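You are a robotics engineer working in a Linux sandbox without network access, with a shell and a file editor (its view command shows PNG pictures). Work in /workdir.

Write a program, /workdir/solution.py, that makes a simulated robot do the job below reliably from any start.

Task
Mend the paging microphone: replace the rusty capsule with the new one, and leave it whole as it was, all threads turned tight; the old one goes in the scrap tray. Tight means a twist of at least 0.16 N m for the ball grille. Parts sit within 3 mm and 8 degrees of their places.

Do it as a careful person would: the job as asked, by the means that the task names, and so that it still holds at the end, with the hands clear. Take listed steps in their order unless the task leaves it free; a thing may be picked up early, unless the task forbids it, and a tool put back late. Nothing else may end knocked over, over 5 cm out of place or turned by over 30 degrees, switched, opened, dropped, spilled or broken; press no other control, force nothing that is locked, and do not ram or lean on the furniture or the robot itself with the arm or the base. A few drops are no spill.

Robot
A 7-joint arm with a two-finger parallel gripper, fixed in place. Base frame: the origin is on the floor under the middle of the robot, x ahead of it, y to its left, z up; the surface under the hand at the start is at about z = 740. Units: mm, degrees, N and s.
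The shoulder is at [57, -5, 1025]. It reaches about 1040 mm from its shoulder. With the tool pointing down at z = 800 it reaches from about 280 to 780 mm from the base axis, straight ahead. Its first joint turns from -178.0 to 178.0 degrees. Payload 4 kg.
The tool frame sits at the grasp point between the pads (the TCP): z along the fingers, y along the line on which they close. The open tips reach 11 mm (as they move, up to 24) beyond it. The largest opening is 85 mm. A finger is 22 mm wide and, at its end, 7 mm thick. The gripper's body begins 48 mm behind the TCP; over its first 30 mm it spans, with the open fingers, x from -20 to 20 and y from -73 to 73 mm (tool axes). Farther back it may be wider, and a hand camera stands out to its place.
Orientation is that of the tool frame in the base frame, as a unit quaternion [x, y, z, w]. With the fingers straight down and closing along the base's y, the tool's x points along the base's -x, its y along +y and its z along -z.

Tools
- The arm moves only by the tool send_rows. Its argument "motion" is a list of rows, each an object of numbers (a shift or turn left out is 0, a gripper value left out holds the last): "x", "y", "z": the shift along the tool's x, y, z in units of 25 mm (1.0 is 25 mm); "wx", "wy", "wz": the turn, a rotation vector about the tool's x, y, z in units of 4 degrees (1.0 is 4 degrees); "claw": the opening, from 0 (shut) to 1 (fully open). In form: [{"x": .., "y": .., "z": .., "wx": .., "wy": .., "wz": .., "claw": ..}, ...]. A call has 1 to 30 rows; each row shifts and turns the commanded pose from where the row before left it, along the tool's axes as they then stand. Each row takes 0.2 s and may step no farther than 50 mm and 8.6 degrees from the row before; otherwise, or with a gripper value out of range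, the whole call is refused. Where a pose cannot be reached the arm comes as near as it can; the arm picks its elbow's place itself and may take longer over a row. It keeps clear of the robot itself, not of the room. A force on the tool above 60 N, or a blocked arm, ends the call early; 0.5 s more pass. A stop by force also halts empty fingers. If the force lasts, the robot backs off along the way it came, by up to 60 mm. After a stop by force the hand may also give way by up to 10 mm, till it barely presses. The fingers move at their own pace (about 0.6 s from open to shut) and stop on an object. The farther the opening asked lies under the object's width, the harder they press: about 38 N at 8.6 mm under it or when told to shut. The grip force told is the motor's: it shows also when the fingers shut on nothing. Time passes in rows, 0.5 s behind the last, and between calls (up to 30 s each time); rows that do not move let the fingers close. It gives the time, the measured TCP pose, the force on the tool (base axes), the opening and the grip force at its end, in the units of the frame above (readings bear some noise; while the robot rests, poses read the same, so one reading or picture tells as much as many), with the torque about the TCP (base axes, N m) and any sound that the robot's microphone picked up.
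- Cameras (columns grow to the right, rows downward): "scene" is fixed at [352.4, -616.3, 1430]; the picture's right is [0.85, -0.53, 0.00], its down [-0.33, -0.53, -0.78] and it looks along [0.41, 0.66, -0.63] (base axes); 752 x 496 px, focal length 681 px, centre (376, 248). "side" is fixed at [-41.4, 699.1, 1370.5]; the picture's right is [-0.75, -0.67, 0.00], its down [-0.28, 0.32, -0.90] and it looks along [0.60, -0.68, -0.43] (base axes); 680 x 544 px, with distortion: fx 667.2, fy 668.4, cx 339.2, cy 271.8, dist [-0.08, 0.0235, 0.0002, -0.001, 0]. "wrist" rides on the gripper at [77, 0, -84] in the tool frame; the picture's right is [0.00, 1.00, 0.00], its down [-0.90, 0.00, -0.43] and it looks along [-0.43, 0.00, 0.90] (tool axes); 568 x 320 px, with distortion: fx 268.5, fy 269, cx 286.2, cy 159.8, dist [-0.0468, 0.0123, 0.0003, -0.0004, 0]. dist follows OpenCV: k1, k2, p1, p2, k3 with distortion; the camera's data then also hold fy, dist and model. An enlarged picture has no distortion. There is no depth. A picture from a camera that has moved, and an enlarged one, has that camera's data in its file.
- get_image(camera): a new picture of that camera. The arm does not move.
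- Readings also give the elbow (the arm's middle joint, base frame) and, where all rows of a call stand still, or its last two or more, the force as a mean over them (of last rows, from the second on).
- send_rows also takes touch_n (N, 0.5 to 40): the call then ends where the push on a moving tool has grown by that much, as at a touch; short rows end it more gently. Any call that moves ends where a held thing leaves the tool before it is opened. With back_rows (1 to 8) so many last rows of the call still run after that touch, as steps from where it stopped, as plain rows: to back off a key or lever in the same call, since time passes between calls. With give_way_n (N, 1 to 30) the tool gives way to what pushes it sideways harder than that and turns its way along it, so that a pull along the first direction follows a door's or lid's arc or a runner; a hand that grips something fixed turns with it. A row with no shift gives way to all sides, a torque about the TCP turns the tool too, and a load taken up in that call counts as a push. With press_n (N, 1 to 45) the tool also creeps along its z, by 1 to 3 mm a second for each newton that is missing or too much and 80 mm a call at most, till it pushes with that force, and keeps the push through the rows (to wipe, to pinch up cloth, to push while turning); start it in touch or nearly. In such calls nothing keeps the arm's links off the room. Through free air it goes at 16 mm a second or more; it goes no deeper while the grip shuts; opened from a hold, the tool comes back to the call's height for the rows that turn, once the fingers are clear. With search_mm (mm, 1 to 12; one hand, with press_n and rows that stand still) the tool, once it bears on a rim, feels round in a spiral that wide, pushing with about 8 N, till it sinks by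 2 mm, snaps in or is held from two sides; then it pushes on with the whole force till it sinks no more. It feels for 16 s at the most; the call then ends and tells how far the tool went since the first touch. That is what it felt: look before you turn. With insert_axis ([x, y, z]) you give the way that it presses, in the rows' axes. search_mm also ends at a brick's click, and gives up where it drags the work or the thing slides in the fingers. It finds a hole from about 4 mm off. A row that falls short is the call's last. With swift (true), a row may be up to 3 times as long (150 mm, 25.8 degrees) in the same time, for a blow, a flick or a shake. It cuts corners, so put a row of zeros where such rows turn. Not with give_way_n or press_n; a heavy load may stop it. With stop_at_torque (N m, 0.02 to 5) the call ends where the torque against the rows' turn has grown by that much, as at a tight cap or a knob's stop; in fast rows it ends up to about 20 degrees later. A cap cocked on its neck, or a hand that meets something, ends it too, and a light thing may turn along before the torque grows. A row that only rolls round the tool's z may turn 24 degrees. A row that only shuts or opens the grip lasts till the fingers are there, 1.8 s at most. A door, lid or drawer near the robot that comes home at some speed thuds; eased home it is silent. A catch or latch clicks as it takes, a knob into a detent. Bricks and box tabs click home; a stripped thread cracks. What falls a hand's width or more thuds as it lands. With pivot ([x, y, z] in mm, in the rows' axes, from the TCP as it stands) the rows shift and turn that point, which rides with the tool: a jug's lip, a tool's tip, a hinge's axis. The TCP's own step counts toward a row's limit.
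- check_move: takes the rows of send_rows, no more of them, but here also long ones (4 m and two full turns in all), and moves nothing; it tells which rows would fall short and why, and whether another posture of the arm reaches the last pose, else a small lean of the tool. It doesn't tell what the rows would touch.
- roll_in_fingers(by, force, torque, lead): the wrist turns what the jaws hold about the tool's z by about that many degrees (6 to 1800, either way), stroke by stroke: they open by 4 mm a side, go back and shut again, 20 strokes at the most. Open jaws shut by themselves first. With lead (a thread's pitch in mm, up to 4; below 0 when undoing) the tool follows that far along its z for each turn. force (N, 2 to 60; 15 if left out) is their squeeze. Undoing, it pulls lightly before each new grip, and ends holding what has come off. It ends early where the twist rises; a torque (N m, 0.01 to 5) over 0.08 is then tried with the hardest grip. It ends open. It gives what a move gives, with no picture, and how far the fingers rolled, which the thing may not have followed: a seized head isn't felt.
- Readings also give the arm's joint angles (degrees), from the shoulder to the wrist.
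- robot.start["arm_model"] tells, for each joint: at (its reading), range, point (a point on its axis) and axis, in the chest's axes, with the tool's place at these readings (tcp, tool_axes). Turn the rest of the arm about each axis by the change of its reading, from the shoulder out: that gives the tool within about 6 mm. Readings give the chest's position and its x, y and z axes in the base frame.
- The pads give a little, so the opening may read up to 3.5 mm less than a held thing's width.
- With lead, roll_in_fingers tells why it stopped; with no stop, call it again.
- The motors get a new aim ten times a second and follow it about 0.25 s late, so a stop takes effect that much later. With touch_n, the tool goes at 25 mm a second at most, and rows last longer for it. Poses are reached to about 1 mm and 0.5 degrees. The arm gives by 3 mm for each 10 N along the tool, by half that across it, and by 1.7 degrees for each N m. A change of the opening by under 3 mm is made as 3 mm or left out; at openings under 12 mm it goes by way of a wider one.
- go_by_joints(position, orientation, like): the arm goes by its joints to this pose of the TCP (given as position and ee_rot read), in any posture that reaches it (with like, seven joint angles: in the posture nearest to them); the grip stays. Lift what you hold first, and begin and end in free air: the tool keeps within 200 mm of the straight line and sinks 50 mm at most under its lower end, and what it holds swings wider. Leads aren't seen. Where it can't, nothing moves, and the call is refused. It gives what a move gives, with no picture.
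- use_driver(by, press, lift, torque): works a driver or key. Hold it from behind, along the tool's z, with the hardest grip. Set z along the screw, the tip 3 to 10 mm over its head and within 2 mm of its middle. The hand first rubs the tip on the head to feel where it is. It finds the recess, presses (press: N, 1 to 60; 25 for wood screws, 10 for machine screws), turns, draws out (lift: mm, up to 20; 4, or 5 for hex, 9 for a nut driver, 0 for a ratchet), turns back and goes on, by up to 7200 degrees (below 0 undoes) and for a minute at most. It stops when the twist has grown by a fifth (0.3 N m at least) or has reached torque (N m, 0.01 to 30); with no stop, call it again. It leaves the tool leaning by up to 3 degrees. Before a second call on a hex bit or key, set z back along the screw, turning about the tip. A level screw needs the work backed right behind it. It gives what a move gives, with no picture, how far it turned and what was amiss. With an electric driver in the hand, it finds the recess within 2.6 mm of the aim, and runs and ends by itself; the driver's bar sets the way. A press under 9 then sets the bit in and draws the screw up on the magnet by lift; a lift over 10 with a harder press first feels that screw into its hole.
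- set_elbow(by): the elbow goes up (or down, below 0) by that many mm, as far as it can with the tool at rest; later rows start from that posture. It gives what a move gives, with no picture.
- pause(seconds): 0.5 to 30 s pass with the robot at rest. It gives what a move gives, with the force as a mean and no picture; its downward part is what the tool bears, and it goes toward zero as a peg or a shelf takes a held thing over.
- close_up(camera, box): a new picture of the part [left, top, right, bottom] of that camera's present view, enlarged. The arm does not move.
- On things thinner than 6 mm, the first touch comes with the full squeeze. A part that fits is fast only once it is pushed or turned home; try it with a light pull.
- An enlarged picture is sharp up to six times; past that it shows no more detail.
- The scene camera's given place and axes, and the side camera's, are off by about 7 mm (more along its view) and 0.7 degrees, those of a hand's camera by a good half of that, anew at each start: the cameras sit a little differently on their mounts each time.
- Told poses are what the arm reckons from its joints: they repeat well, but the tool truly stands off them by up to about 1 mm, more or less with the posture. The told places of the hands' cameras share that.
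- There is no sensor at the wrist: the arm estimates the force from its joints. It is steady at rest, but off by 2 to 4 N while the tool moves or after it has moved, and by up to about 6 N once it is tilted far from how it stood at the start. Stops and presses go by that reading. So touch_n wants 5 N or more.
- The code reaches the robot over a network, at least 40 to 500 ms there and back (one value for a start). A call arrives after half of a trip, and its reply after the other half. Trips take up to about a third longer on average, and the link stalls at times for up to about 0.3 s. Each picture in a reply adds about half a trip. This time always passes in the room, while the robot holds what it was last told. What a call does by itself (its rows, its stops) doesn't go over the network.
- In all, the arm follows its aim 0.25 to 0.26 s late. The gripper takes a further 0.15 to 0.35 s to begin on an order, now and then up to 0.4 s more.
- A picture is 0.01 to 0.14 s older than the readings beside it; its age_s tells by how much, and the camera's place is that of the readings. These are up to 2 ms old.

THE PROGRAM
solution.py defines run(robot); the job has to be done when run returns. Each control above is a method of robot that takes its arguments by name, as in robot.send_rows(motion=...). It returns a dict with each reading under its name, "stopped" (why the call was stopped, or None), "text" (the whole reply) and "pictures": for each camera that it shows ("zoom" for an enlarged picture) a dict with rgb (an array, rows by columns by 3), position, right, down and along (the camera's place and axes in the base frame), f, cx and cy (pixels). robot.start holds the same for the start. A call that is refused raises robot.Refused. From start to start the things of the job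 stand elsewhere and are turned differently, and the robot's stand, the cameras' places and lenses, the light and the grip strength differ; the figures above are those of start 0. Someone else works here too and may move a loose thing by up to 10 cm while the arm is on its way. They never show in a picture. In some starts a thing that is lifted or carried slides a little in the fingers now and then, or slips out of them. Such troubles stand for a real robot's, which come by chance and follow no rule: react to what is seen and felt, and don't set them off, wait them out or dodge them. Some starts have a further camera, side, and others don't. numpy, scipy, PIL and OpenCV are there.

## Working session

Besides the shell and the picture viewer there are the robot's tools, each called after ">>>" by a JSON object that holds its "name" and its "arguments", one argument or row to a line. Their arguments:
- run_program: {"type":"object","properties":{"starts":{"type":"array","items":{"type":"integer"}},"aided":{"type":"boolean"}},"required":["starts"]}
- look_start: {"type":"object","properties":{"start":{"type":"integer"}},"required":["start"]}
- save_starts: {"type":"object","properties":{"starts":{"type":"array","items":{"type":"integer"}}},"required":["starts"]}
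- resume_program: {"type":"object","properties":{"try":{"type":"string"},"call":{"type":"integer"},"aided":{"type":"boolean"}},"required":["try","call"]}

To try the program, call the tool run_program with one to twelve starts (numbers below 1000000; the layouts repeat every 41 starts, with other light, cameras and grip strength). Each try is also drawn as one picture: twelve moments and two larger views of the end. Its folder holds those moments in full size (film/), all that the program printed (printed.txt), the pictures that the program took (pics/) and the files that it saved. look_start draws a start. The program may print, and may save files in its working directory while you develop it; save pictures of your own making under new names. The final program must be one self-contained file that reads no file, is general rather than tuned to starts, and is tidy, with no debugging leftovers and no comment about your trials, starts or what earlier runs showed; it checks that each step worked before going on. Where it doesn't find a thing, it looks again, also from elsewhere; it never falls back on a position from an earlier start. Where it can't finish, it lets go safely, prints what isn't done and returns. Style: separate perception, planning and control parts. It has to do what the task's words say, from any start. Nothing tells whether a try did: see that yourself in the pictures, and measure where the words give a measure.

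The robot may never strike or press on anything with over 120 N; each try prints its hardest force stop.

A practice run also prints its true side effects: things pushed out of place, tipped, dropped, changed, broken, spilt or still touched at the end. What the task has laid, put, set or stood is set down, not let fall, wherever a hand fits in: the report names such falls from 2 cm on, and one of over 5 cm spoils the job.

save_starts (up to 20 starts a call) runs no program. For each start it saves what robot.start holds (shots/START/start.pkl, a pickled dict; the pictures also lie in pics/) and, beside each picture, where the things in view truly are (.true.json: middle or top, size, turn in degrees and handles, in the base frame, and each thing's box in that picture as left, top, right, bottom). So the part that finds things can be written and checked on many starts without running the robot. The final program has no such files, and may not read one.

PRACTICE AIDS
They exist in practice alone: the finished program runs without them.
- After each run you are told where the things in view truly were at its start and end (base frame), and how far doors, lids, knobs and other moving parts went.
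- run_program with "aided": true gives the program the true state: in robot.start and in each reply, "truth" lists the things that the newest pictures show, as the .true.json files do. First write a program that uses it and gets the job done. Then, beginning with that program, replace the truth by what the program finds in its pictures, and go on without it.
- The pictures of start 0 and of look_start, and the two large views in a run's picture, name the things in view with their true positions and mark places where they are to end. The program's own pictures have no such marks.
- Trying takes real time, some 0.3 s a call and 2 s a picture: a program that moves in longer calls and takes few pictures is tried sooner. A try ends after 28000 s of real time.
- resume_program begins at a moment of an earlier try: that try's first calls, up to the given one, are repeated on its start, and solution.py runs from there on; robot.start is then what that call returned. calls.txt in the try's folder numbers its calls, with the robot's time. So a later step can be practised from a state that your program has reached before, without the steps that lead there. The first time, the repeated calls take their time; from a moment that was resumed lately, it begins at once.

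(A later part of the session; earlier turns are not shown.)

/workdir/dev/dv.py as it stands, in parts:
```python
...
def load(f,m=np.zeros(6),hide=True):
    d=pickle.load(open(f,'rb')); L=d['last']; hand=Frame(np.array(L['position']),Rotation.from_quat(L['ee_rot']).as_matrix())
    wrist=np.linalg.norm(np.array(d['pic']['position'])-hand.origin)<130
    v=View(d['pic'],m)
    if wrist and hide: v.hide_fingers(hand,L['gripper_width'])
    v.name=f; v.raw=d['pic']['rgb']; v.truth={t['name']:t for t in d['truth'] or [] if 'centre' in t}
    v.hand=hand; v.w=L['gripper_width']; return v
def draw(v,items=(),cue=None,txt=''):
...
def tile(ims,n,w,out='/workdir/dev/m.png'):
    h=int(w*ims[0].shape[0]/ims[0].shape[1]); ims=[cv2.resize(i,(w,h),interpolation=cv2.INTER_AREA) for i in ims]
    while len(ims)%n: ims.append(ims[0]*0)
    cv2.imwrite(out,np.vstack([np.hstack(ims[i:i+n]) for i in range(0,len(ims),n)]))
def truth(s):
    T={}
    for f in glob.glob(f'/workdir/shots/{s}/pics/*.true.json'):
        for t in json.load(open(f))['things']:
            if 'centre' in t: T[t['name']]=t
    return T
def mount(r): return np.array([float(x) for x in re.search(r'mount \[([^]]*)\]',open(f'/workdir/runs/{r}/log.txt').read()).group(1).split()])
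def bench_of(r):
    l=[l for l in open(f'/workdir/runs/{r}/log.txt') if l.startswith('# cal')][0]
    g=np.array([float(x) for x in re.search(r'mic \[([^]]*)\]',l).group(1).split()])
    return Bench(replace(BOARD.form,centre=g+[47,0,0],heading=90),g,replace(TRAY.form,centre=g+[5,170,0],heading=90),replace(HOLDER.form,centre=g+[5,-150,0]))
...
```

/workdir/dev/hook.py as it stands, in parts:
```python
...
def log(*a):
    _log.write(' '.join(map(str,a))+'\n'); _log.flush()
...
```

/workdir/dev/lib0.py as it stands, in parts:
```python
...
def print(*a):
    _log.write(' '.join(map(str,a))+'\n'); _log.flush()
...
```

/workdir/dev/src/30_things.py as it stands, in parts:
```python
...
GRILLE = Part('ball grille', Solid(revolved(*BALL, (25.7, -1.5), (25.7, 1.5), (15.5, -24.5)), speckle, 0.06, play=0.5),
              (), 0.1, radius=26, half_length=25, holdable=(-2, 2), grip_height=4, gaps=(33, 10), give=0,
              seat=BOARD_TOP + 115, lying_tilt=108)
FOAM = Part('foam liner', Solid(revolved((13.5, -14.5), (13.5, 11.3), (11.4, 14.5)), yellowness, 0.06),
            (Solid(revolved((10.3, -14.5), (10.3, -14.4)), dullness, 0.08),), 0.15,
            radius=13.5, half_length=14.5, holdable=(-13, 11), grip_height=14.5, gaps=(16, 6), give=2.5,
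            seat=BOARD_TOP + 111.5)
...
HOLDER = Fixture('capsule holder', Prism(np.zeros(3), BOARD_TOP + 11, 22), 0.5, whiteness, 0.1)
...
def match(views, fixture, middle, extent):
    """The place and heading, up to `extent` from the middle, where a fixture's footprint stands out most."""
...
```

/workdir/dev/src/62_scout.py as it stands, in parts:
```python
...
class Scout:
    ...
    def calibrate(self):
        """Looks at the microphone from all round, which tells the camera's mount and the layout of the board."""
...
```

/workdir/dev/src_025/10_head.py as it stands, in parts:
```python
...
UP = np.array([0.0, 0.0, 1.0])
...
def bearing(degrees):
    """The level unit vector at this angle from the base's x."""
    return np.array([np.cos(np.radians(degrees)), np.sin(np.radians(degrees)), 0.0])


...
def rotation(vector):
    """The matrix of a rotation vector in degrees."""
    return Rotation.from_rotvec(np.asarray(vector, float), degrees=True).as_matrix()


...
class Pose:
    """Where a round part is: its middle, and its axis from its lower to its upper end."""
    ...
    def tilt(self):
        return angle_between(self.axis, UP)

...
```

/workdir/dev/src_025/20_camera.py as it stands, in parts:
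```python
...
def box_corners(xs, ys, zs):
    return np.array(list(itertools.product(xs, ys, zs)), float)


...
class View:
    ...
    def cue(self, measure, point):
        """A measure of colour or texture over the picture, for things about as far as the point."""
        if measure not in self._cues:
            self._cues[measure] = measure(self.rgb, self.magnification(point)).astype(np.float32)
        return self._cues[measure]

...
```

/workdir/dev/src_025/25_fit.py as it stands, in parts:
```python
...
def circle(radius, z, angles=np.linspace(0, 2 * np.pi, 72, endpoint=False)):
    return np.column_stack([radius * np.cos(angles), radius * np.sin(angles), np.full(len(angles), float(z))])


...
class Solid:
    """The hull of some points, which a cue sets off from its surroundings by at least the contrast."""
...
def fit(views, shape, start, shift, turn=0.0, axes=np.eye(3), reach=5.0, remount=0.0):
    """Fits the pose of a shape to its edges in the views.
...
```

```bash
cd /workdir; grep -v "pic wrist" runs/027_start106/log.txt | cut -c1-260 | awk '/STEP fit_capsule/{f=1} f' | grep -v "^# mic" | head -40 | cut -c1-330; grep -h "^# cal" runs/027_start128/log.txt runs/027_start126/log.txt;  grep -v "pic wrist" runs/027_start128/log.txt | sed 's/ q \[[^]]*\]//' | cut -c1-200 | grep -E "STEP|heard|# neck|twist" | tail -32
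```

```text
## STEP fit_capsule [] ['pop'] t 230.4
  [132] n8  t 233.5 p [592.3, -448.2, 884.4] tw55 le5 F [0.9, 0.6, -0.1] Tz -0.17 w 32.4 0.0 q [-44, 60, -11, 40, 10, 77, 51] 
  [133] n1  t 234.3 p [592.7, -448.8, 869.0] tw55 le5 F [0.8, 0.8, 0.0] Tz 0.0 w 32.4 0.1 q [-44, 60, -11, 42, 10, 74, 51] 
  [135] n15  t 238.2 p [590.0, -448.0, 867.9] tw-55 le5 F [0.1, 0.0, 0.1] Tz -0.1 w 32.4 0.0 q [-37, 59, 10, 44, -9, 73, -51] 
# examine new capsule [ 599.8 -454.6  759. ] -> [ 597.6 -453.2  759. ] tilt91 h11 err[-0.4 -1.2  0. ] ttilt90
# plan 12 sl90E le10 tw-39 ro0.01 op45 c6.8 strain0.14
  [137] check_move every row is in reach
  [138] n1 claw45.0  t 247.2 p [590.3, -447.6, 868.4] tw-55 le5 F [0.81, -0.02, 0.66] Tz -0.15 w 45.5 0.1 q [-37, 59, 10, 44, -9, 73, -51] 
  [139] n3  t 248.4 p [597.3, -450.5, 837.2] tw-39 le10 F [0.8, -0.5, 0.6] Tz 0.09 w 45.5 0.1 q [-33, 60, 11, 48, -2, 66, -40] 
  [140] n1  t 249.2 p [597.5, -449.7, 821.1] tw-39 le10 F [0.9, -1.3, 0.1] Tz 0.07 w 45.5 0.2 q [-33, 61, 11, 49, -2, 64, -41] 
# again new capsule [ 597.5 -453.2  759. ] tilt91 h11 err[-0.5 -1.2  0. ] ttilt90 d [-0.1 -0.   0. ]
  [142] n9 {'touch_n': 8} t 251.9 p [596.7, -449.5, 776.5] tw-39 le10 F [1.3, -0.9, 0.7] Tz -0.1 w 45.5 0.0 q [-33, 64, 11, 52, -3, 58, -41] 
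  [143] n1 claw0.0  t 253.6 p [596.7, -449.6, 776.8] tw-39 le10 F [1.39, -0.9, 0.71] Tz -0.17 w 30.4 32.9 q [-33, 64, 11, 52, -3, 58, -41] 
  [144] n5  t 255.4 p [596.8, -449.6, 822.0] tw-39 le10 F [-1.1, -0.7, 0.0] Tz -0.02 w 0.0 23.5 q [-33, 60, 11, 50, -3, 64, -41] ST 5: the held thing left the tool; the comm
!! MISHAP in fit_capsule stopped in row 5: the held thing left the tool; the commanded pose is now the measured one
  [145] n1 claw0.0  t 256.2 p [596.8, -449.6, 822.0] tw-39 le10 F [-1.12, -0.64, 0.07] Tz -0.01 w 0.0 23.3 q [-33, 60, 11, 50, -3, 64, -40] 
  [146] n1 claw12.0  t 257.4 p [596.8, -449.6, 822.0] tw-39 le10 F [-1.11, -0.64, 0.07] Tz -0.01 w 12.1 0.1 q [-33, 60, 11, 50, -3, 64, -40] 
  [147] n2  t 258.6 p [596.9, -449.2, 867.3] tw-39 le10 F [-0.8, -0.1, -0.6] Tz -0.11 w 12.1 0.1 q [-33, 58, 11, 46, -3, 69, -40] 
  [148] n1  t 259.6 p [596.3, -449.2, 891.5] tw-39 le10 F [-0.1, -0.1, 1.0] Tz -0.03 w 12.1 0.1 q [-33, 57, 11, 44, -2, 72, -40] 
  [149] n8  t 261.9 p [584.0, -272.3, 938.9] tw-55 le0 F [0.4, 0.1, -0.5] Tz -0.12 w 12.1 0.0 q [-23, 43, 9, 63, -7, 75, -51] 
  [152] n15  t 265.9 p [583.9, -272.1, 938.5] tw55 le0 F [1.4, 0.0, 0.6] Tz -0.02 w 12.1 0.0 q [-35, 44, -15, 62, 11, 75, 49] 
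# neck None None
## STEP fit_capsule [] ['pop'] t 265.9
  [155] n8  t 269.0 p [589.7, -444.6, 884.8] tw55 le5 F [0.7, 0.8, 0.9] Tz -0.17 w 12.1 0.1 q [-44, 58, -13, 42, 11, 75, 50] 
  [156] n1  t 269.9 p [589.0, -443.8, 868.8] tw55 le5 F [0.0, -0.5, -1.1] Tz -0.09 w 12.1 0.0 q [-44, 59, -13, 44, 12, 73, 50] 
  [158] n1  t 271.1 p [610.8, -433.5, 866.9] tw55 le10 F [-0.4, 0.4, -0.7] Tz -0.1 w 12.1 0.1 q [-43, 56, -13, 51, 12, 64, 49] 
  [160] n15  t 274.9 p [609.8, -432.0, 866.5] tw-55 le10 F [-1.1, -0.7, -0.5] Tz -0.02 w 12.1 0.1 q [-34, 55, 11, 52, -10, 64, -50] 
# examine new capsule [ 596.8 -449.6  759. ] -> [ 619.6 -450.2  764.5] tilt180 h0 err[-0.4 -1.2  0.5] ttilt180
!! MISHAP in fit_capsule the new capsule cannot be taken where it lies
  [162] n1 claw24.1  t 281.9 p [609.9, -432.2, 866.7] tw-55 le10 F [-1.25, -0.71, -0.07] Tz -0.04 w 23.9 0.0 q [-34, 55, 11, 52, -10, 64, -50] 
  [163] n2  t 282.9 p [609.2, -432.9, 911.9] tw-55 le10 F [-0.3, -0.8, -0.9] Tz -0.16 w 23.9 0.1 q [-34, 53, 11, 48, -10, 70, -50] 
  [164] n7  t 285.7 p [584.0, -272.9, 938.6] tw-55 le0 F [1.1, 0.4, 0.1] Tz -0.09 w 23.9 0.1 q [-23, 43, 9, 63, -7, 75, -50] 
  [167] n15  t 289.8 p [583.8, -272.6, 938.2] tw55 le0 F [-0.1, 0.1, 0.3] Tz 0.06 w 23.9 0.1 q [-35, 44, -17, 62, 12, 75, 48] 
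# neck None None
## STEP fit_capsule [] ['pop'] t 289.8
  [170] n7  t 293.4 p [605.0, -437.9, 888.5] tw55 le10 F [0.3, -0.3, -0.2] Tz 0.01 w 23.9 0.0 q [-44, 55, -13, 50, 12, 66, 50] 
  [171] n1  t 294.4 p [604.6, -438.1, 873.7] tw55 le10 F [0.2, -0.1, -0.9] Tz -0.07 w 23.9 0.1 q [-44, 56, -12, 51, 12, 64, 49] 
  [173] n15  t 298.4 p [610.4, -431.5, 873.0] tw-55 le10 F [0.1, -1.7, -1.0] Tz -0.03 w 23.9 0.1 q [-35, 55, 9, 52, -8, 64, -51] 
# examine new capsule [ 619.6 -450.2  764.5] -> [ 619.8 -450.   764.5] tilt180 h0 err[-0.2 -1.   0.5] ttilt180
!! MISHAP in fit_capsule the new capsule cannot be taken where it lies
# cal mount [ 0.68 -2.58 14.11 -0.14  0.42  0.2 ] mic [ 685.4 -120.1  749. ] board [ 733.2 -118.9  749. ] tray [690.7  51.3 771. ] holder None cap [ 691.1 -269.5  759. ]
# cal mount [ 1.48 -0.9   2.61 -0.37  0.15  0.06] mic [ 684.5 -169.5  749. ] board [ 732.3 -167.5  749. ] tray [689.8   1.8 771. ] holder [ 689.4 -319.5  760. ] cap [ 689.9 -316.8  759. ]
  [269] n4 {'press_n': 32, 'insert_axis': [0.0, 0.0, 1.0]} t 491.4 p [686.2, -119.5, 893.8] tw0 le0 F [-7.59, 0.12, 21.33] Tz 0.08 w 0.0 17.1  heard: snap
# neck new capsule [ 685.8 -120.1  854.8] tilt0 h30 err[219.8 -94.1 104.8] ttilt90
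## STEP fit_foam ['new capsule'] ['pop', 'snap'] t 501.4
# neck new capsule [ 685.8 -120.1  855.3] tilt0 h13 err[219.8 -94.1 105.3] ttilt90
## STEP fit_foam ['new capsule'] ['pop', 'snap'] t 556.9
# neck new capsule [ 686.  -120.2  855.2] tilt0 h53 err[220.  -94.2 105.2] ttilt90
## STEP fit_foam ['new capsule'] ['pop', 'snap'] t 589.9
# neck foam liner [ 685.4 -120.   860.6] tilt0 h-25 err[137.4 118.  106.6] ttilt0
## STEP fit_grille ['new capsule', 'foam liner'] ['pop', 'snap'] t 660.3
# neck foam liner [ 685.3 -120.   860.4] tilt0 h-67 err[0.3 0.  0.4] ttilt0
## STEP fit_grille ['new capsule', 'foam liner'] ['pop', 'snap'] t 710.2
# neck foam liner [ 685.3 -119.9  860.4] tilt0 h-34 err[0.3 0.1 0.4] ttilt0
## STEP fit_grille ['new capsule', 'foam liner'] ['pop', 'snap'] t 759.8
  [452] n12 {'touch_n': 9} t 804.3 p [687.0, -120.3, 873.2] tw150 le0 F [-2.1, 2.8, 6.9] Tz 0.19 w 49.9 23.8  heard: pop
# twist 0.01
# twist 0.02
# twist 0.76
# neck ball grille [ 686.9 -119.9  863.9] tilt0 h0 err[0.9 0.1 0.9] ttilt0
## STEP take_off ['new capsule', 'foam liner', 'ball grille'] ['pop', 'snap', 'pop'] t 930.5
# neck foam liner [ 686.5 -120.4  860.6] tilt0 h12 err[ 0.5 -0.4  0.6] ttilt0
## STEP take_off ['new capsule', 'foam liner'] ['pop', 'snap', 'pop'] t 1047.2
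# neck new capsule [ 686.3 -120.2  856.5] tilt0 h66 err[ 0.3 -0.2  0.5] ttilt0
## STEP press_capsule ['new capsule'] ['pop', 'snap', 'pop'] t 1085.0
  [576] n4 {'press_n': 32, 'insert_axis': [0.0, 0.0, 1.0]} t 1093.9 p [686.6, -120.8, 893.8] tw0 le1 F [-6.58, 2.19, 19.63] Tz 0.27 w 0.0 16.4  heard: snap
# neck new capsule [ 686.6 -120.1  854.8] tilt0 h37 err[ 0.6 -0.1 -0.2] ttilt0
## STEP fit_foam ['new capsule'] ['pop', 'snap', 'pop', 'snap'] t 1104.1
# neck foam liner [ 686.6 -120.3  860.7] tilt0 h-60 err[ 0.6 -0.3  0.7] ttilt0
## STEP fit_grille ['new capsule', 'foam liner'] ['pop', 'snap', 'pop', 'snap'] t 1161.2
# twist 0.01
# twist 0.03
# twist 0.37
# neck ball grille [ 687.5 -120.   863.9] tilt0 h0 err[ 0.5 -0.   0.9] ttilt0
```

```bash
cd /workdir; for s in 107 112 111 127 103; do echo == $s; grep -v "pic wrist" runs/027_start$s/log.txt | awk '/STEP fit_grille/{f=1} f' | grep -E "^# (examine|plan|inhand|lower)|check_move.*short|^!!" | cut -c1-190 | awk '/check_move/{c++; last=$0; next} {if(c) print "   x" c, substr(last,1,190); c=0; print}' | head -34; done
```

```text
== 107
# examine ball grille [499.6 -48.2 775. ] -> [536.1 -55.1 763.6] tilt147 h-96 err[-0.9  0.9 -0.4] ttilt143
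# plan 6 sl135E le28 tw-11 ro0.04 op85 c10.7 strain0.02
# inhand ball grille [-0.5 -0.   4.2] [0.5  0.5  0.71] slide [-1.5  1.   0. ] tilt 108 106
# lower -0.9
# examine ball grille [496.8 -47.8 766. ] -> [495.8 -66.6 765. ] tilt144 h-156 err[-0.2  0.4  1. ] ttilt142
# plan 12 sl135 le11 tw41 ro0.10 op85 c9.3 strain0.22
# inhand ball grille [0.7 0.  3.7] [-0.71  0.    0.71] slide [-0.2  0.5 -0.3] tilt 108 107
# lower -2.5
# examine ball grille [496.8 -47.8 766. ] -> [479.4  -2.9 762.8] tilt147 h-75 err[-1.6  0.1 -1.2] ttilt142
# plan 12 sl135 le12 tw107 ro0.02 op85 c9.2 strain0.41
# inhand ball grille [ 0.4 -0.   3.8] [-0.71  0.    0.71] slide [ 0.3  0.  -1.6] tilt 108 103
# lower -2.4
# examine ball grille [496.8 -47.8 766. ] -> [467.9 -10.4 764.2] tilt147 h-49 err[-0.1  0.6  0.2] ttilt142
# plan 12 sl120 le27 tw-44 ro0.03 op85 c9.3 strain0.00
# inhand ball grille [ 0.7 -0.   3.5] [0.87 0.   0.5 ] slide [0.  0.4 0.4] tilt 108 104
# lower -0.6
# examine ball grille [496.8 -47.8 766. ] -> [478.9 -94.7 764.1] tilt144 h88 err[-1.1  1.3  0.1] ttilt142
# plan 12 sl135 le10 tw-85 ro0.08 op85 c9.1 strain0.14
# inhand ball grille [-0.2  0.   3.7] [-0.71  0.    0.71] slide [-0.2  0.1  0.2] tilt 108 106
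# lower -1.6
# examine ball grille [496.8 -47.8 766. ] -> [487.4  -1.3 763.5] tilt144 h-87 err[-0.6  0.7 -0.5] ttilt142
# plan 12 sl135 le10 tw98 ro0.07 op85 c9.2 strain0.22
# inhand ball grille [ 0.2 -0.   3.7] [-0.71  0.    0.71] slide [ 0.4  0.6 -3. ] tilt 108 107
# lower -4.0
# examine ball grille [496.8 -47.8 766. ] -> [496.8 -48.8 764.6] tilt108 h112 err[-0.2  1.2  0.6] ttilt108
# plan 12 sl45 le63 tw-62 ro0.00 op85 c6.9 strain1.91
# inhand ball grille [0.6 0.  3.6] [-0.71  0.   -0.71] slide [-0.1  1.6  2.6] tilt 0 1
# lower 1.0
# examine ball grille [496.8 -47.8 765. ] -> [496.  -46.2 765. ] tilt0 h0 err[-0.   0.8  1. ] ttilt0
# plan 12 sl0 le0 tw6 ro0.00 op85 c0.3 strain0.13
# inhand ball grille [0.3 0.  4.5] [-0. -0. -1.] slide [-0.3 -0.4  0.7] tilt 0 1
# lower 6.5
== 112
# examine ball grille [423.5 -50.6 775. ] -> [328.1 -31.8 765.5] tilt171 h168 err[0.1 0.2 1.5] ttilt180
# plan 12 sl135 le47 tw-100 ro0.15 op85 c10.4 strain1.02
# inhand ball grille [ 0. -0.  4.] [-0.71  0.    0.71] slide [-0.1 -0.3  0.2] tilt 108 106
# lower -1.1
# examine ball grille [399.7 -46.4 766. ] -> [408.4  -3.8 764.3] tilt144 h-136 err[ 0.4 -0.8  0.3] ttilt143
# plan 12 sl135 le12 tw54 ro0.12 op85 c10.3 strain1.01
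# inhand ball grille [-0.3 -0.   4.8] [-0.71  0.    0.71] slide [-0.2  0.7  1.2] tilt 108 105
# lower -0.8
# examine ball grille [399.7 -46.4 766. ] -> [386.9 -91.3 763.6] tilt141 h89 err[-0.1  0.7 -0.4] ttilt142
# plan 12 sl105 le37 tw99 ro0.09 op85 c9.7 strain0.29
# inhand ball grille [-0.7 -0.   4. ] [0.97 0.   0.26] slide [-0.4 -0.5  0.2] tilt 108 108
# lower -0.8
# examine ball grille [399.7 -46.4 766. ] -> [383.7 -71.5 765. ] tilt177 h-16 err[0.7 0.5 1. ] ttilt180
# plan 12 sl135 le43 tw-56 ro0.04 op85 c9.9 strain0.00
!! MISHAP in look_again the ball grille has been moved
# examine ball grille [383.7 -71.5 765. ] -> [383.5 -71.5 764.6] tilt168 h180 err[0.5 0.5 0.6] ttilt180
!! MISHAP in fit_grille the ball grille cannot be taken where it lies
# examine ball grille [383.5 -71.5 764.6] -> [383.5 -71.7 765.1] tilt168 h178 err[0.5 0.3 1.1] ttilt180
# plan 4 sl135 le53 tw-114 ro0.16 op85 c10.6 strain0.94
# inhand ball grille [-0.1 -0.   3.6] [-0.71  0.    0.71] slide [0.3 0.8 1.5] tilt 108 100
# lower 0.6
# examine ball grille [399.7 -46.4 766. ] -> [378.4 -73.2 764.2] tilt171 h180 err[ 0.4 -0.2  0.2] ttilt180
# plan 12 sl135 le51 tw-115 ro0.12 op85 c10.3 strain1.03
# inhand ball grille [-0.1 -0.   4.6] [-0.71  0.    0.71] slide [ 0.   0.5 -0.8] tilt 108 102
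# lower -0.9
# examine ball grille [399.7 -46.4 766. ] -> [366.8 -81.  764.6] tilt144 h44 err[ 0.8 -0.   0.6] ttilt142
# plan 12 sl105 le39 tw60 ro0.02 op85 c9.2 strain0.01
# inhand ball grille [-0.5  0.   4.4] [0.97 0.   0.26] slide [-0.8 -0.4  1.8] tilt 108 106
# lower 0.4
# examine ball grille [399.7 -46.4 766. ] -> [384.2 -72.2 765. ] tilt177 h94 err[ 0.2 -0.2  1. ] ttilt180
# plan 12 sl135 le42 tw83 ro0.02 op85 c9.9 strain0.06
!! MISHAP in look_again the ball grille has been moved
# examine ball grille [384.2 -72.2 765. ] -> [384.1 -72.5 764.6] tilt168 h180 err[ 0.1 -0.5  0.6] ttilt180
!! MISHAP in fit_grille the ball grille cannot be taken where it lies
== 111
# examine ball grille [546.7   3.3 775. ] -> [477.  -27.1 764. ] tilt147 h20 err[ 1.   0.9 -0. ] ttilt142
# plan 12 sl105 le42 tw25 ro0.03 op85 c9.2 strain0.02
# inhand ball grille [0.3 0.  4.6] [0.97 0.   0.26] slide [-0.8  0.1  1.1] tilt 108 103
# lower -0.7
# examine ball grille [549.7   3.  766. ] -> [534.  -41.3 763.8] tilt144 h73 err[ 1.   0.7 -0.2] ttilt142
# plan 12 sl135 le9 tw-102 ro0.00 op85 c8.9 strain0.25
# inhand ball grille [ 0.2 -0.   3.7] [-0.71  0.    0.71] slide [0.6 0.3 0.3] tilt 108 106
# lower -2.4
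# examine ball grille [549.7   3.  766. ] -> [541.7  33.3 765. ] tilt177 h94 err[0.7 1.3 1. ] ttilt180
# plan 12 sl135 le42 tw-94 ro0.00 op85 c9.3 strain0.59
!! MISHAP in look_again the ball grille has been moved
# examine ball grille [541.7  33.3 765. ] -> [487.5  11.4 765. ] tilt177 h39 err[1.5 0.4 1. ] ttilt180
# plan 12 sl135 le42 tw38 ro0.00 op85 c9.3 strain0.01
# inhand ball grille [-0.5 -0.   4.5] [0.71 0.   0.71] slide [-0.2 -0.2  2.2] tilt 108 111
# lower 0.3
# examine ball grille [549.7   3.  766. ] -> [528.8 -35.5 763.9] tilt144 h44 err[ 0.8  0.5 -0.1] ttilt142
# plan 12 sl120 le24 tw50 ro0.02 op85 c9.1 strain0.00
# inhand ball grille [0.3 0.  3.7] [0.87 0.   0.5 ] slide [-0.9 -1.   0.2] tilt 108 108
# lower -2.1
# examine ball grille [549.7   3.  766. ] -> [545.7   1.7 764.7] tilt105 h105 err[0.7 0.7 0.7] ttilt109
# plan 12 sl45 le60 tw-76 ro0.00 op85 c5.7 strain0.94
# inhand ball grille [ 0.1 -0.   4.1] [-0.71  0.   -0.71] slide [0.8 0.3 1.9] tilt 0 5
# lower 0.5
# examine ball grille [549.7   3.  765. ] -> [550.4   4.9 765. ] tilt0 h0 err[1.4 0.9 1. ] ttilt0
# plan 12 sl0 le0 tw-1 ro0.00 op85 c0.3 strain0.03
# inhand ball grille [-0.7 -0.   3.8] [-0. -0. -1.] slide [-1.4 -0.6  0.6] tilt 0 0
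# lower 2.7
== 127
# examine ball grille [550.5 -98.  775. ] -> [ 584.8 -100.2  762.9] tilt147 h-49 err[-0.2  0.8 -1.1] ttilt142
# plan 12 sl135E le21 tw29 ro0.00 op85 c10.7 strain0.03
# inhand ball grille [ 0.1 -0.   4. ] [0.5  0.5  0.71] slide [-1.8  1.3 -0.4] tilt 108 103
# lower -1.2
# examine ball grille [548.6 -97.4 766. ] -> [ 540.5 -138.   764.7] tilt141 h130 err[0.5 1.  0.7] ttilt142
# plan 12 sl135 le7 tw-40 ro0.07 op85 c9.0 strain0.05
# inhand ball grille [-0.6 -0.   4.2] [-0.71  0.    0.71] slide [0.2 0.3 0. ] tilt 108 108
# lower -1.5
# examine ball grille [548.6 -97.4 766. ] -> [541.5 -96.6 763.8] tilt108 h85 err[ 1.5  1.4 -0.2] ttilt108
# plan 12 sl45 le63 tw-84 ro0.00 op85 c5.9 strain0.83
# inhand ball grille [ 0.4 -0.   4.2] [-0.71  0.   -0.71] slide [ 0.  -0.2  0.7] tilt 0 0
# lower 0.6
# examine ball grille [548.6 -97.4 765. ] -> [548.6 -95.3 765. ] tilt0 h0 err[0.6 1.7 1. ] ttilt0
# plan 12 sl0 le0 tw11 ro0.00 op85 c0.5 strain0.03
# inhand ball grille [-0.5  0.   4. ] [-0. -0. -1.] slide [-0.5 -0.6 -0.3] tilt 0 7
# lower 34.7
== 103
# examine ball grille [498.6 -98.4 775. ] -> None
# examine ball grille [ 380.6 -134.9  775. ] -> [ 357.7 -141.9  765. ] tilt0 h0 err[ 0.7 -0.9  1. ] ttilt0
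# plan 12 sl0 le0 tw-5 ro0.00 op85 c2.5 strain2.27
# inhand ball grille [-0.   0.   4.3] [-0. -0. -1.] slide [-0.1  0.4  0.6] tilt 0 0
# lower 3.2
```

```bash
cd /workdir; cat > dev/t25.py <<'EOF'
exec(open('/workdir/dev/dv.py').read())
ims=[]
for r in ('027_start112','027_start111','027_start128'):
    L=open(f'/workdir/runs/{r}/log.txt').read().split('\n')
    for i,l in enumerate(L):
        if 'MISHAP in look_again' in l:
            n=int(re.match(r'  \[(\d+)\]',L[i-1]).group(1)); v=load(glob.glob(f'/workdir/runs/{r}/p{n:03d}*')[0],mount(r))
            e=[x for x in L[:i] if x.startswith('# examine')][-1]; m=re.search(r'-> \[([^]]*)\] tilt(\d+) h(-?\d+)',e)
            pose=Pose(np.array(list(map(float,m.group(1).split()))),rotation(float(m.group(2))*bearing(float(m.group(3))+90))@UP)
            part=GRILLE if 'grille' in l else FOAM
            f=fit([v],part.shape,pose,shift=(3,3,0),turn=(0,0,4),reach=4)
            print(r,l,f.support,f.pose.centre-pose.centre,v.truth.get(part.name,{}).get('centre'),pose.centre, L[i-2][:200])
            ims+=[draw(v,[(part.shape,f.pose)]),draw(v,cue=v.cue(part.shape.measure,pose.centre))]
tile(ims,4,330)
EOF
python3 dev/t25.py
```

```text
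027_start112 !! MISHAP in look_again the ball grille has been moved 0.51 [ 0.89 -4.45  0.  ] [383.0, -72.0, 764.0] [383.7 -71.5 765. ]   [405] n2  t 736.0 p [383.5, -74.7, 812.3] tw-56 le43 F [0.1, -0.2, 2.0] Tz -0.01 w 85.0 0.1 q [-47, 50, -17, 100, -15, 66, -27] 
027_start112 !! MISHAP in look_again the ball grille has been moved 0.5 [2.08 4.49 0.  ] [384.0, -72.0, 764.0] [384.2 -72.2 765. ]   [527] n2  t 947.7 p [385.9, -69.5, 812.2] tw82 le42 F [0.4, 0.7, 0.4] Tz -0.15 w 85.0 0.0 q [2, 47, -22, 111, 49, 70, 12] 
027_start111 !! MISHAP in look_again the ball grille has been moved 0.0 [0. 0. 0.] [486.0, 11.0, 764.0] [541.7  33.3 765. ]   [415] n2  t 652.3 p [541.5, 35.5, 813.0] tw-94 le42 F [-1.4, 1.4, -0.5] Tz 0.07 w 85.1 0.1 q [50, 59, 43, 88, 4, 58, -112] 
027_start128 !! MISHAP in look_again the foam liner has been moved 0.0 [0. 0. 0.] None [ 675.7 -225.6  763.5]   [319] n2  t 579.0 p [675.9, -226.3, 823.6] tw-50 le0 F [-0.1, 0.9, 1.4] Tz -0.03 w 43.2 0.1 q [-15, 59, 14, 51, -13, 71, -44] 
```

View /workdir/dev/m.png

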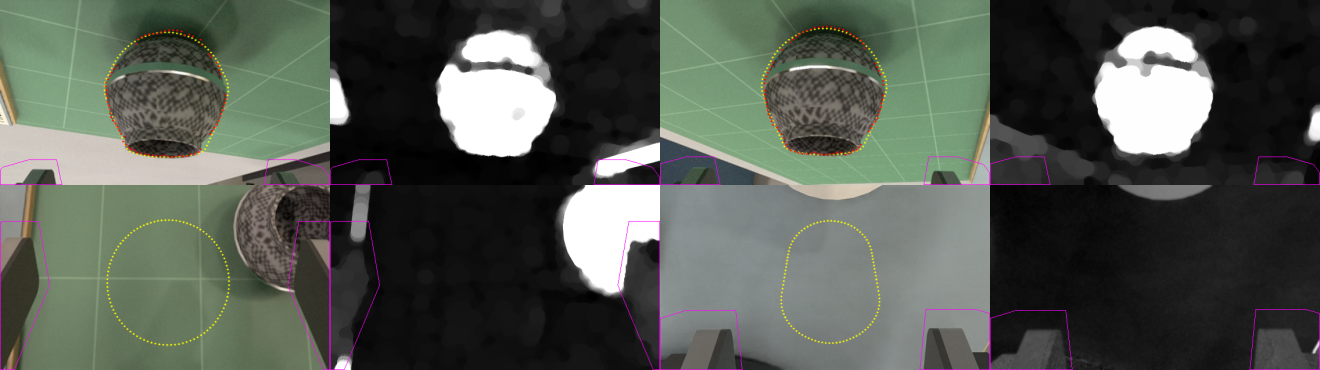

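```bash
cd /workdir; grep -h "^# cal" runs/02[4-7]_*/log.txt | grep -c "holder None"; grep -h "^# cal" runs/02[4-7]_*/log.txt | wc -l; grep -l "^# cal.*\(holder\|tray\) None" runs/*/log.txt; cat > dev/t26.py <<'EOF'
exec(open('/workdir/dev/dv.py').read())
import os
ims=[]
for d in sorted(glob.glob('/workdir/runs/02[67]_*')):
    r=os.path.basename(d); B=bench_of(r)
    V=[load(f,mount(r)) for f in sorted(glob.glob(d+'/p*calibrate.pkl'))[:6]]
    rough=match(V,HOLDER,B.board.centre,260)
    corners = box_corners((0,0), (0, HOLDER.depth),(0,0))
    surface = (corners[:, None] + circle(rough.rounding, 0)[::3, [0, 2, 1]]).reshape(-1, 3)
    S=Solid(surface, HOLDER.measure, HOLDER.contrast, play=1.5)
    found = fit(V, S, Pose(rough.centre, bearing(rough.heading)), shift=(8, 8, 0), turn=(0, 0, 4), reach=10)
    print(r,rough.centre-B.holder.centre,found.pose.centre-B.holder.centre,round(found.support,2))
    if r=='027_start128': ims=[draw(v,[(S,found.pose)]) for v in V]
tile(ims,3,440)
EOF
python3 dev/t26.py
```

```text
1
41
runs/019_start46/log.txt
runs/027_start128/log.txt
026_start113 [ 0.  0. 11.] [-0.51 -0.37 11.  ] 1.0
026_start114 [ 0.  0. 11.] [ 0.58 -0.1  11.  ] 1.0
026_start115 [ 0.  0. 11.] [-0.78 -0.21 11.  ] 1.0
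026_start116 [ 0.  0. 11.] [-0.17 -0.13 11.  ] 1.0
026_start117 [ 0.  0. 11.] [-0.5  -0.26 11.  ] 1.0
026_start118 [ 0.  0. 11.] [-0.7  -0.21 11.  ] 1.0
026_start119 [ 0.  0. 11.] [ 0.23  0.12 11.  ] 1.0
026_start120 [ 0.  0. 11.] [-0.91 -0.18 11.  ] 1.0
026_start121 [ 2.  0. 11.] [ 1.24 -0.14 11.  ] 1.0
026_start123 [ 0.  0. 11.] [-0.53 -0.05 11.  ] 1.0
026_start124 [ 0.  0. 11.] [ 0.24 -0.04 11.  ] 1.0
026_start145 [ 0.  0. 11.] [ 0.88 -0.08 11.  ] 0.9
027_start103 [ 0.  0. 11.] [-0.74 -0.26 11.  ] 1.0
027_start105 [ 0.  0. 11.] [ 0.22  0.05 11.  ] 0.87
027_start106 [ 0.  0. 11.] [-0.26 -0.42 11.  ] 1.0
027_start107 [ 0.  0. 11.] [ 0.38  0.39 11.  ] 1.0
027_start110 [ 0.  0. 11.] [ 0.48 -0.06 11.  ] 1.0
027_start111 [ 0.  0. 11.] [-0.9   0.01 11.  ] 1.0
027_start112 [-2.  0. 11.] [-2.   -0.18 11.  ] 1.0
027_start126 [ 0.  0. 11.] [-0.09  0.04 11.  ] 0.9
027_start127 [ 0.  0. 11.] [ 0.37 -0.08 11.  ] 1.0
027_start128 [-58.  88.  11.] [-57.45  88.43  11.  ] 0.27
```

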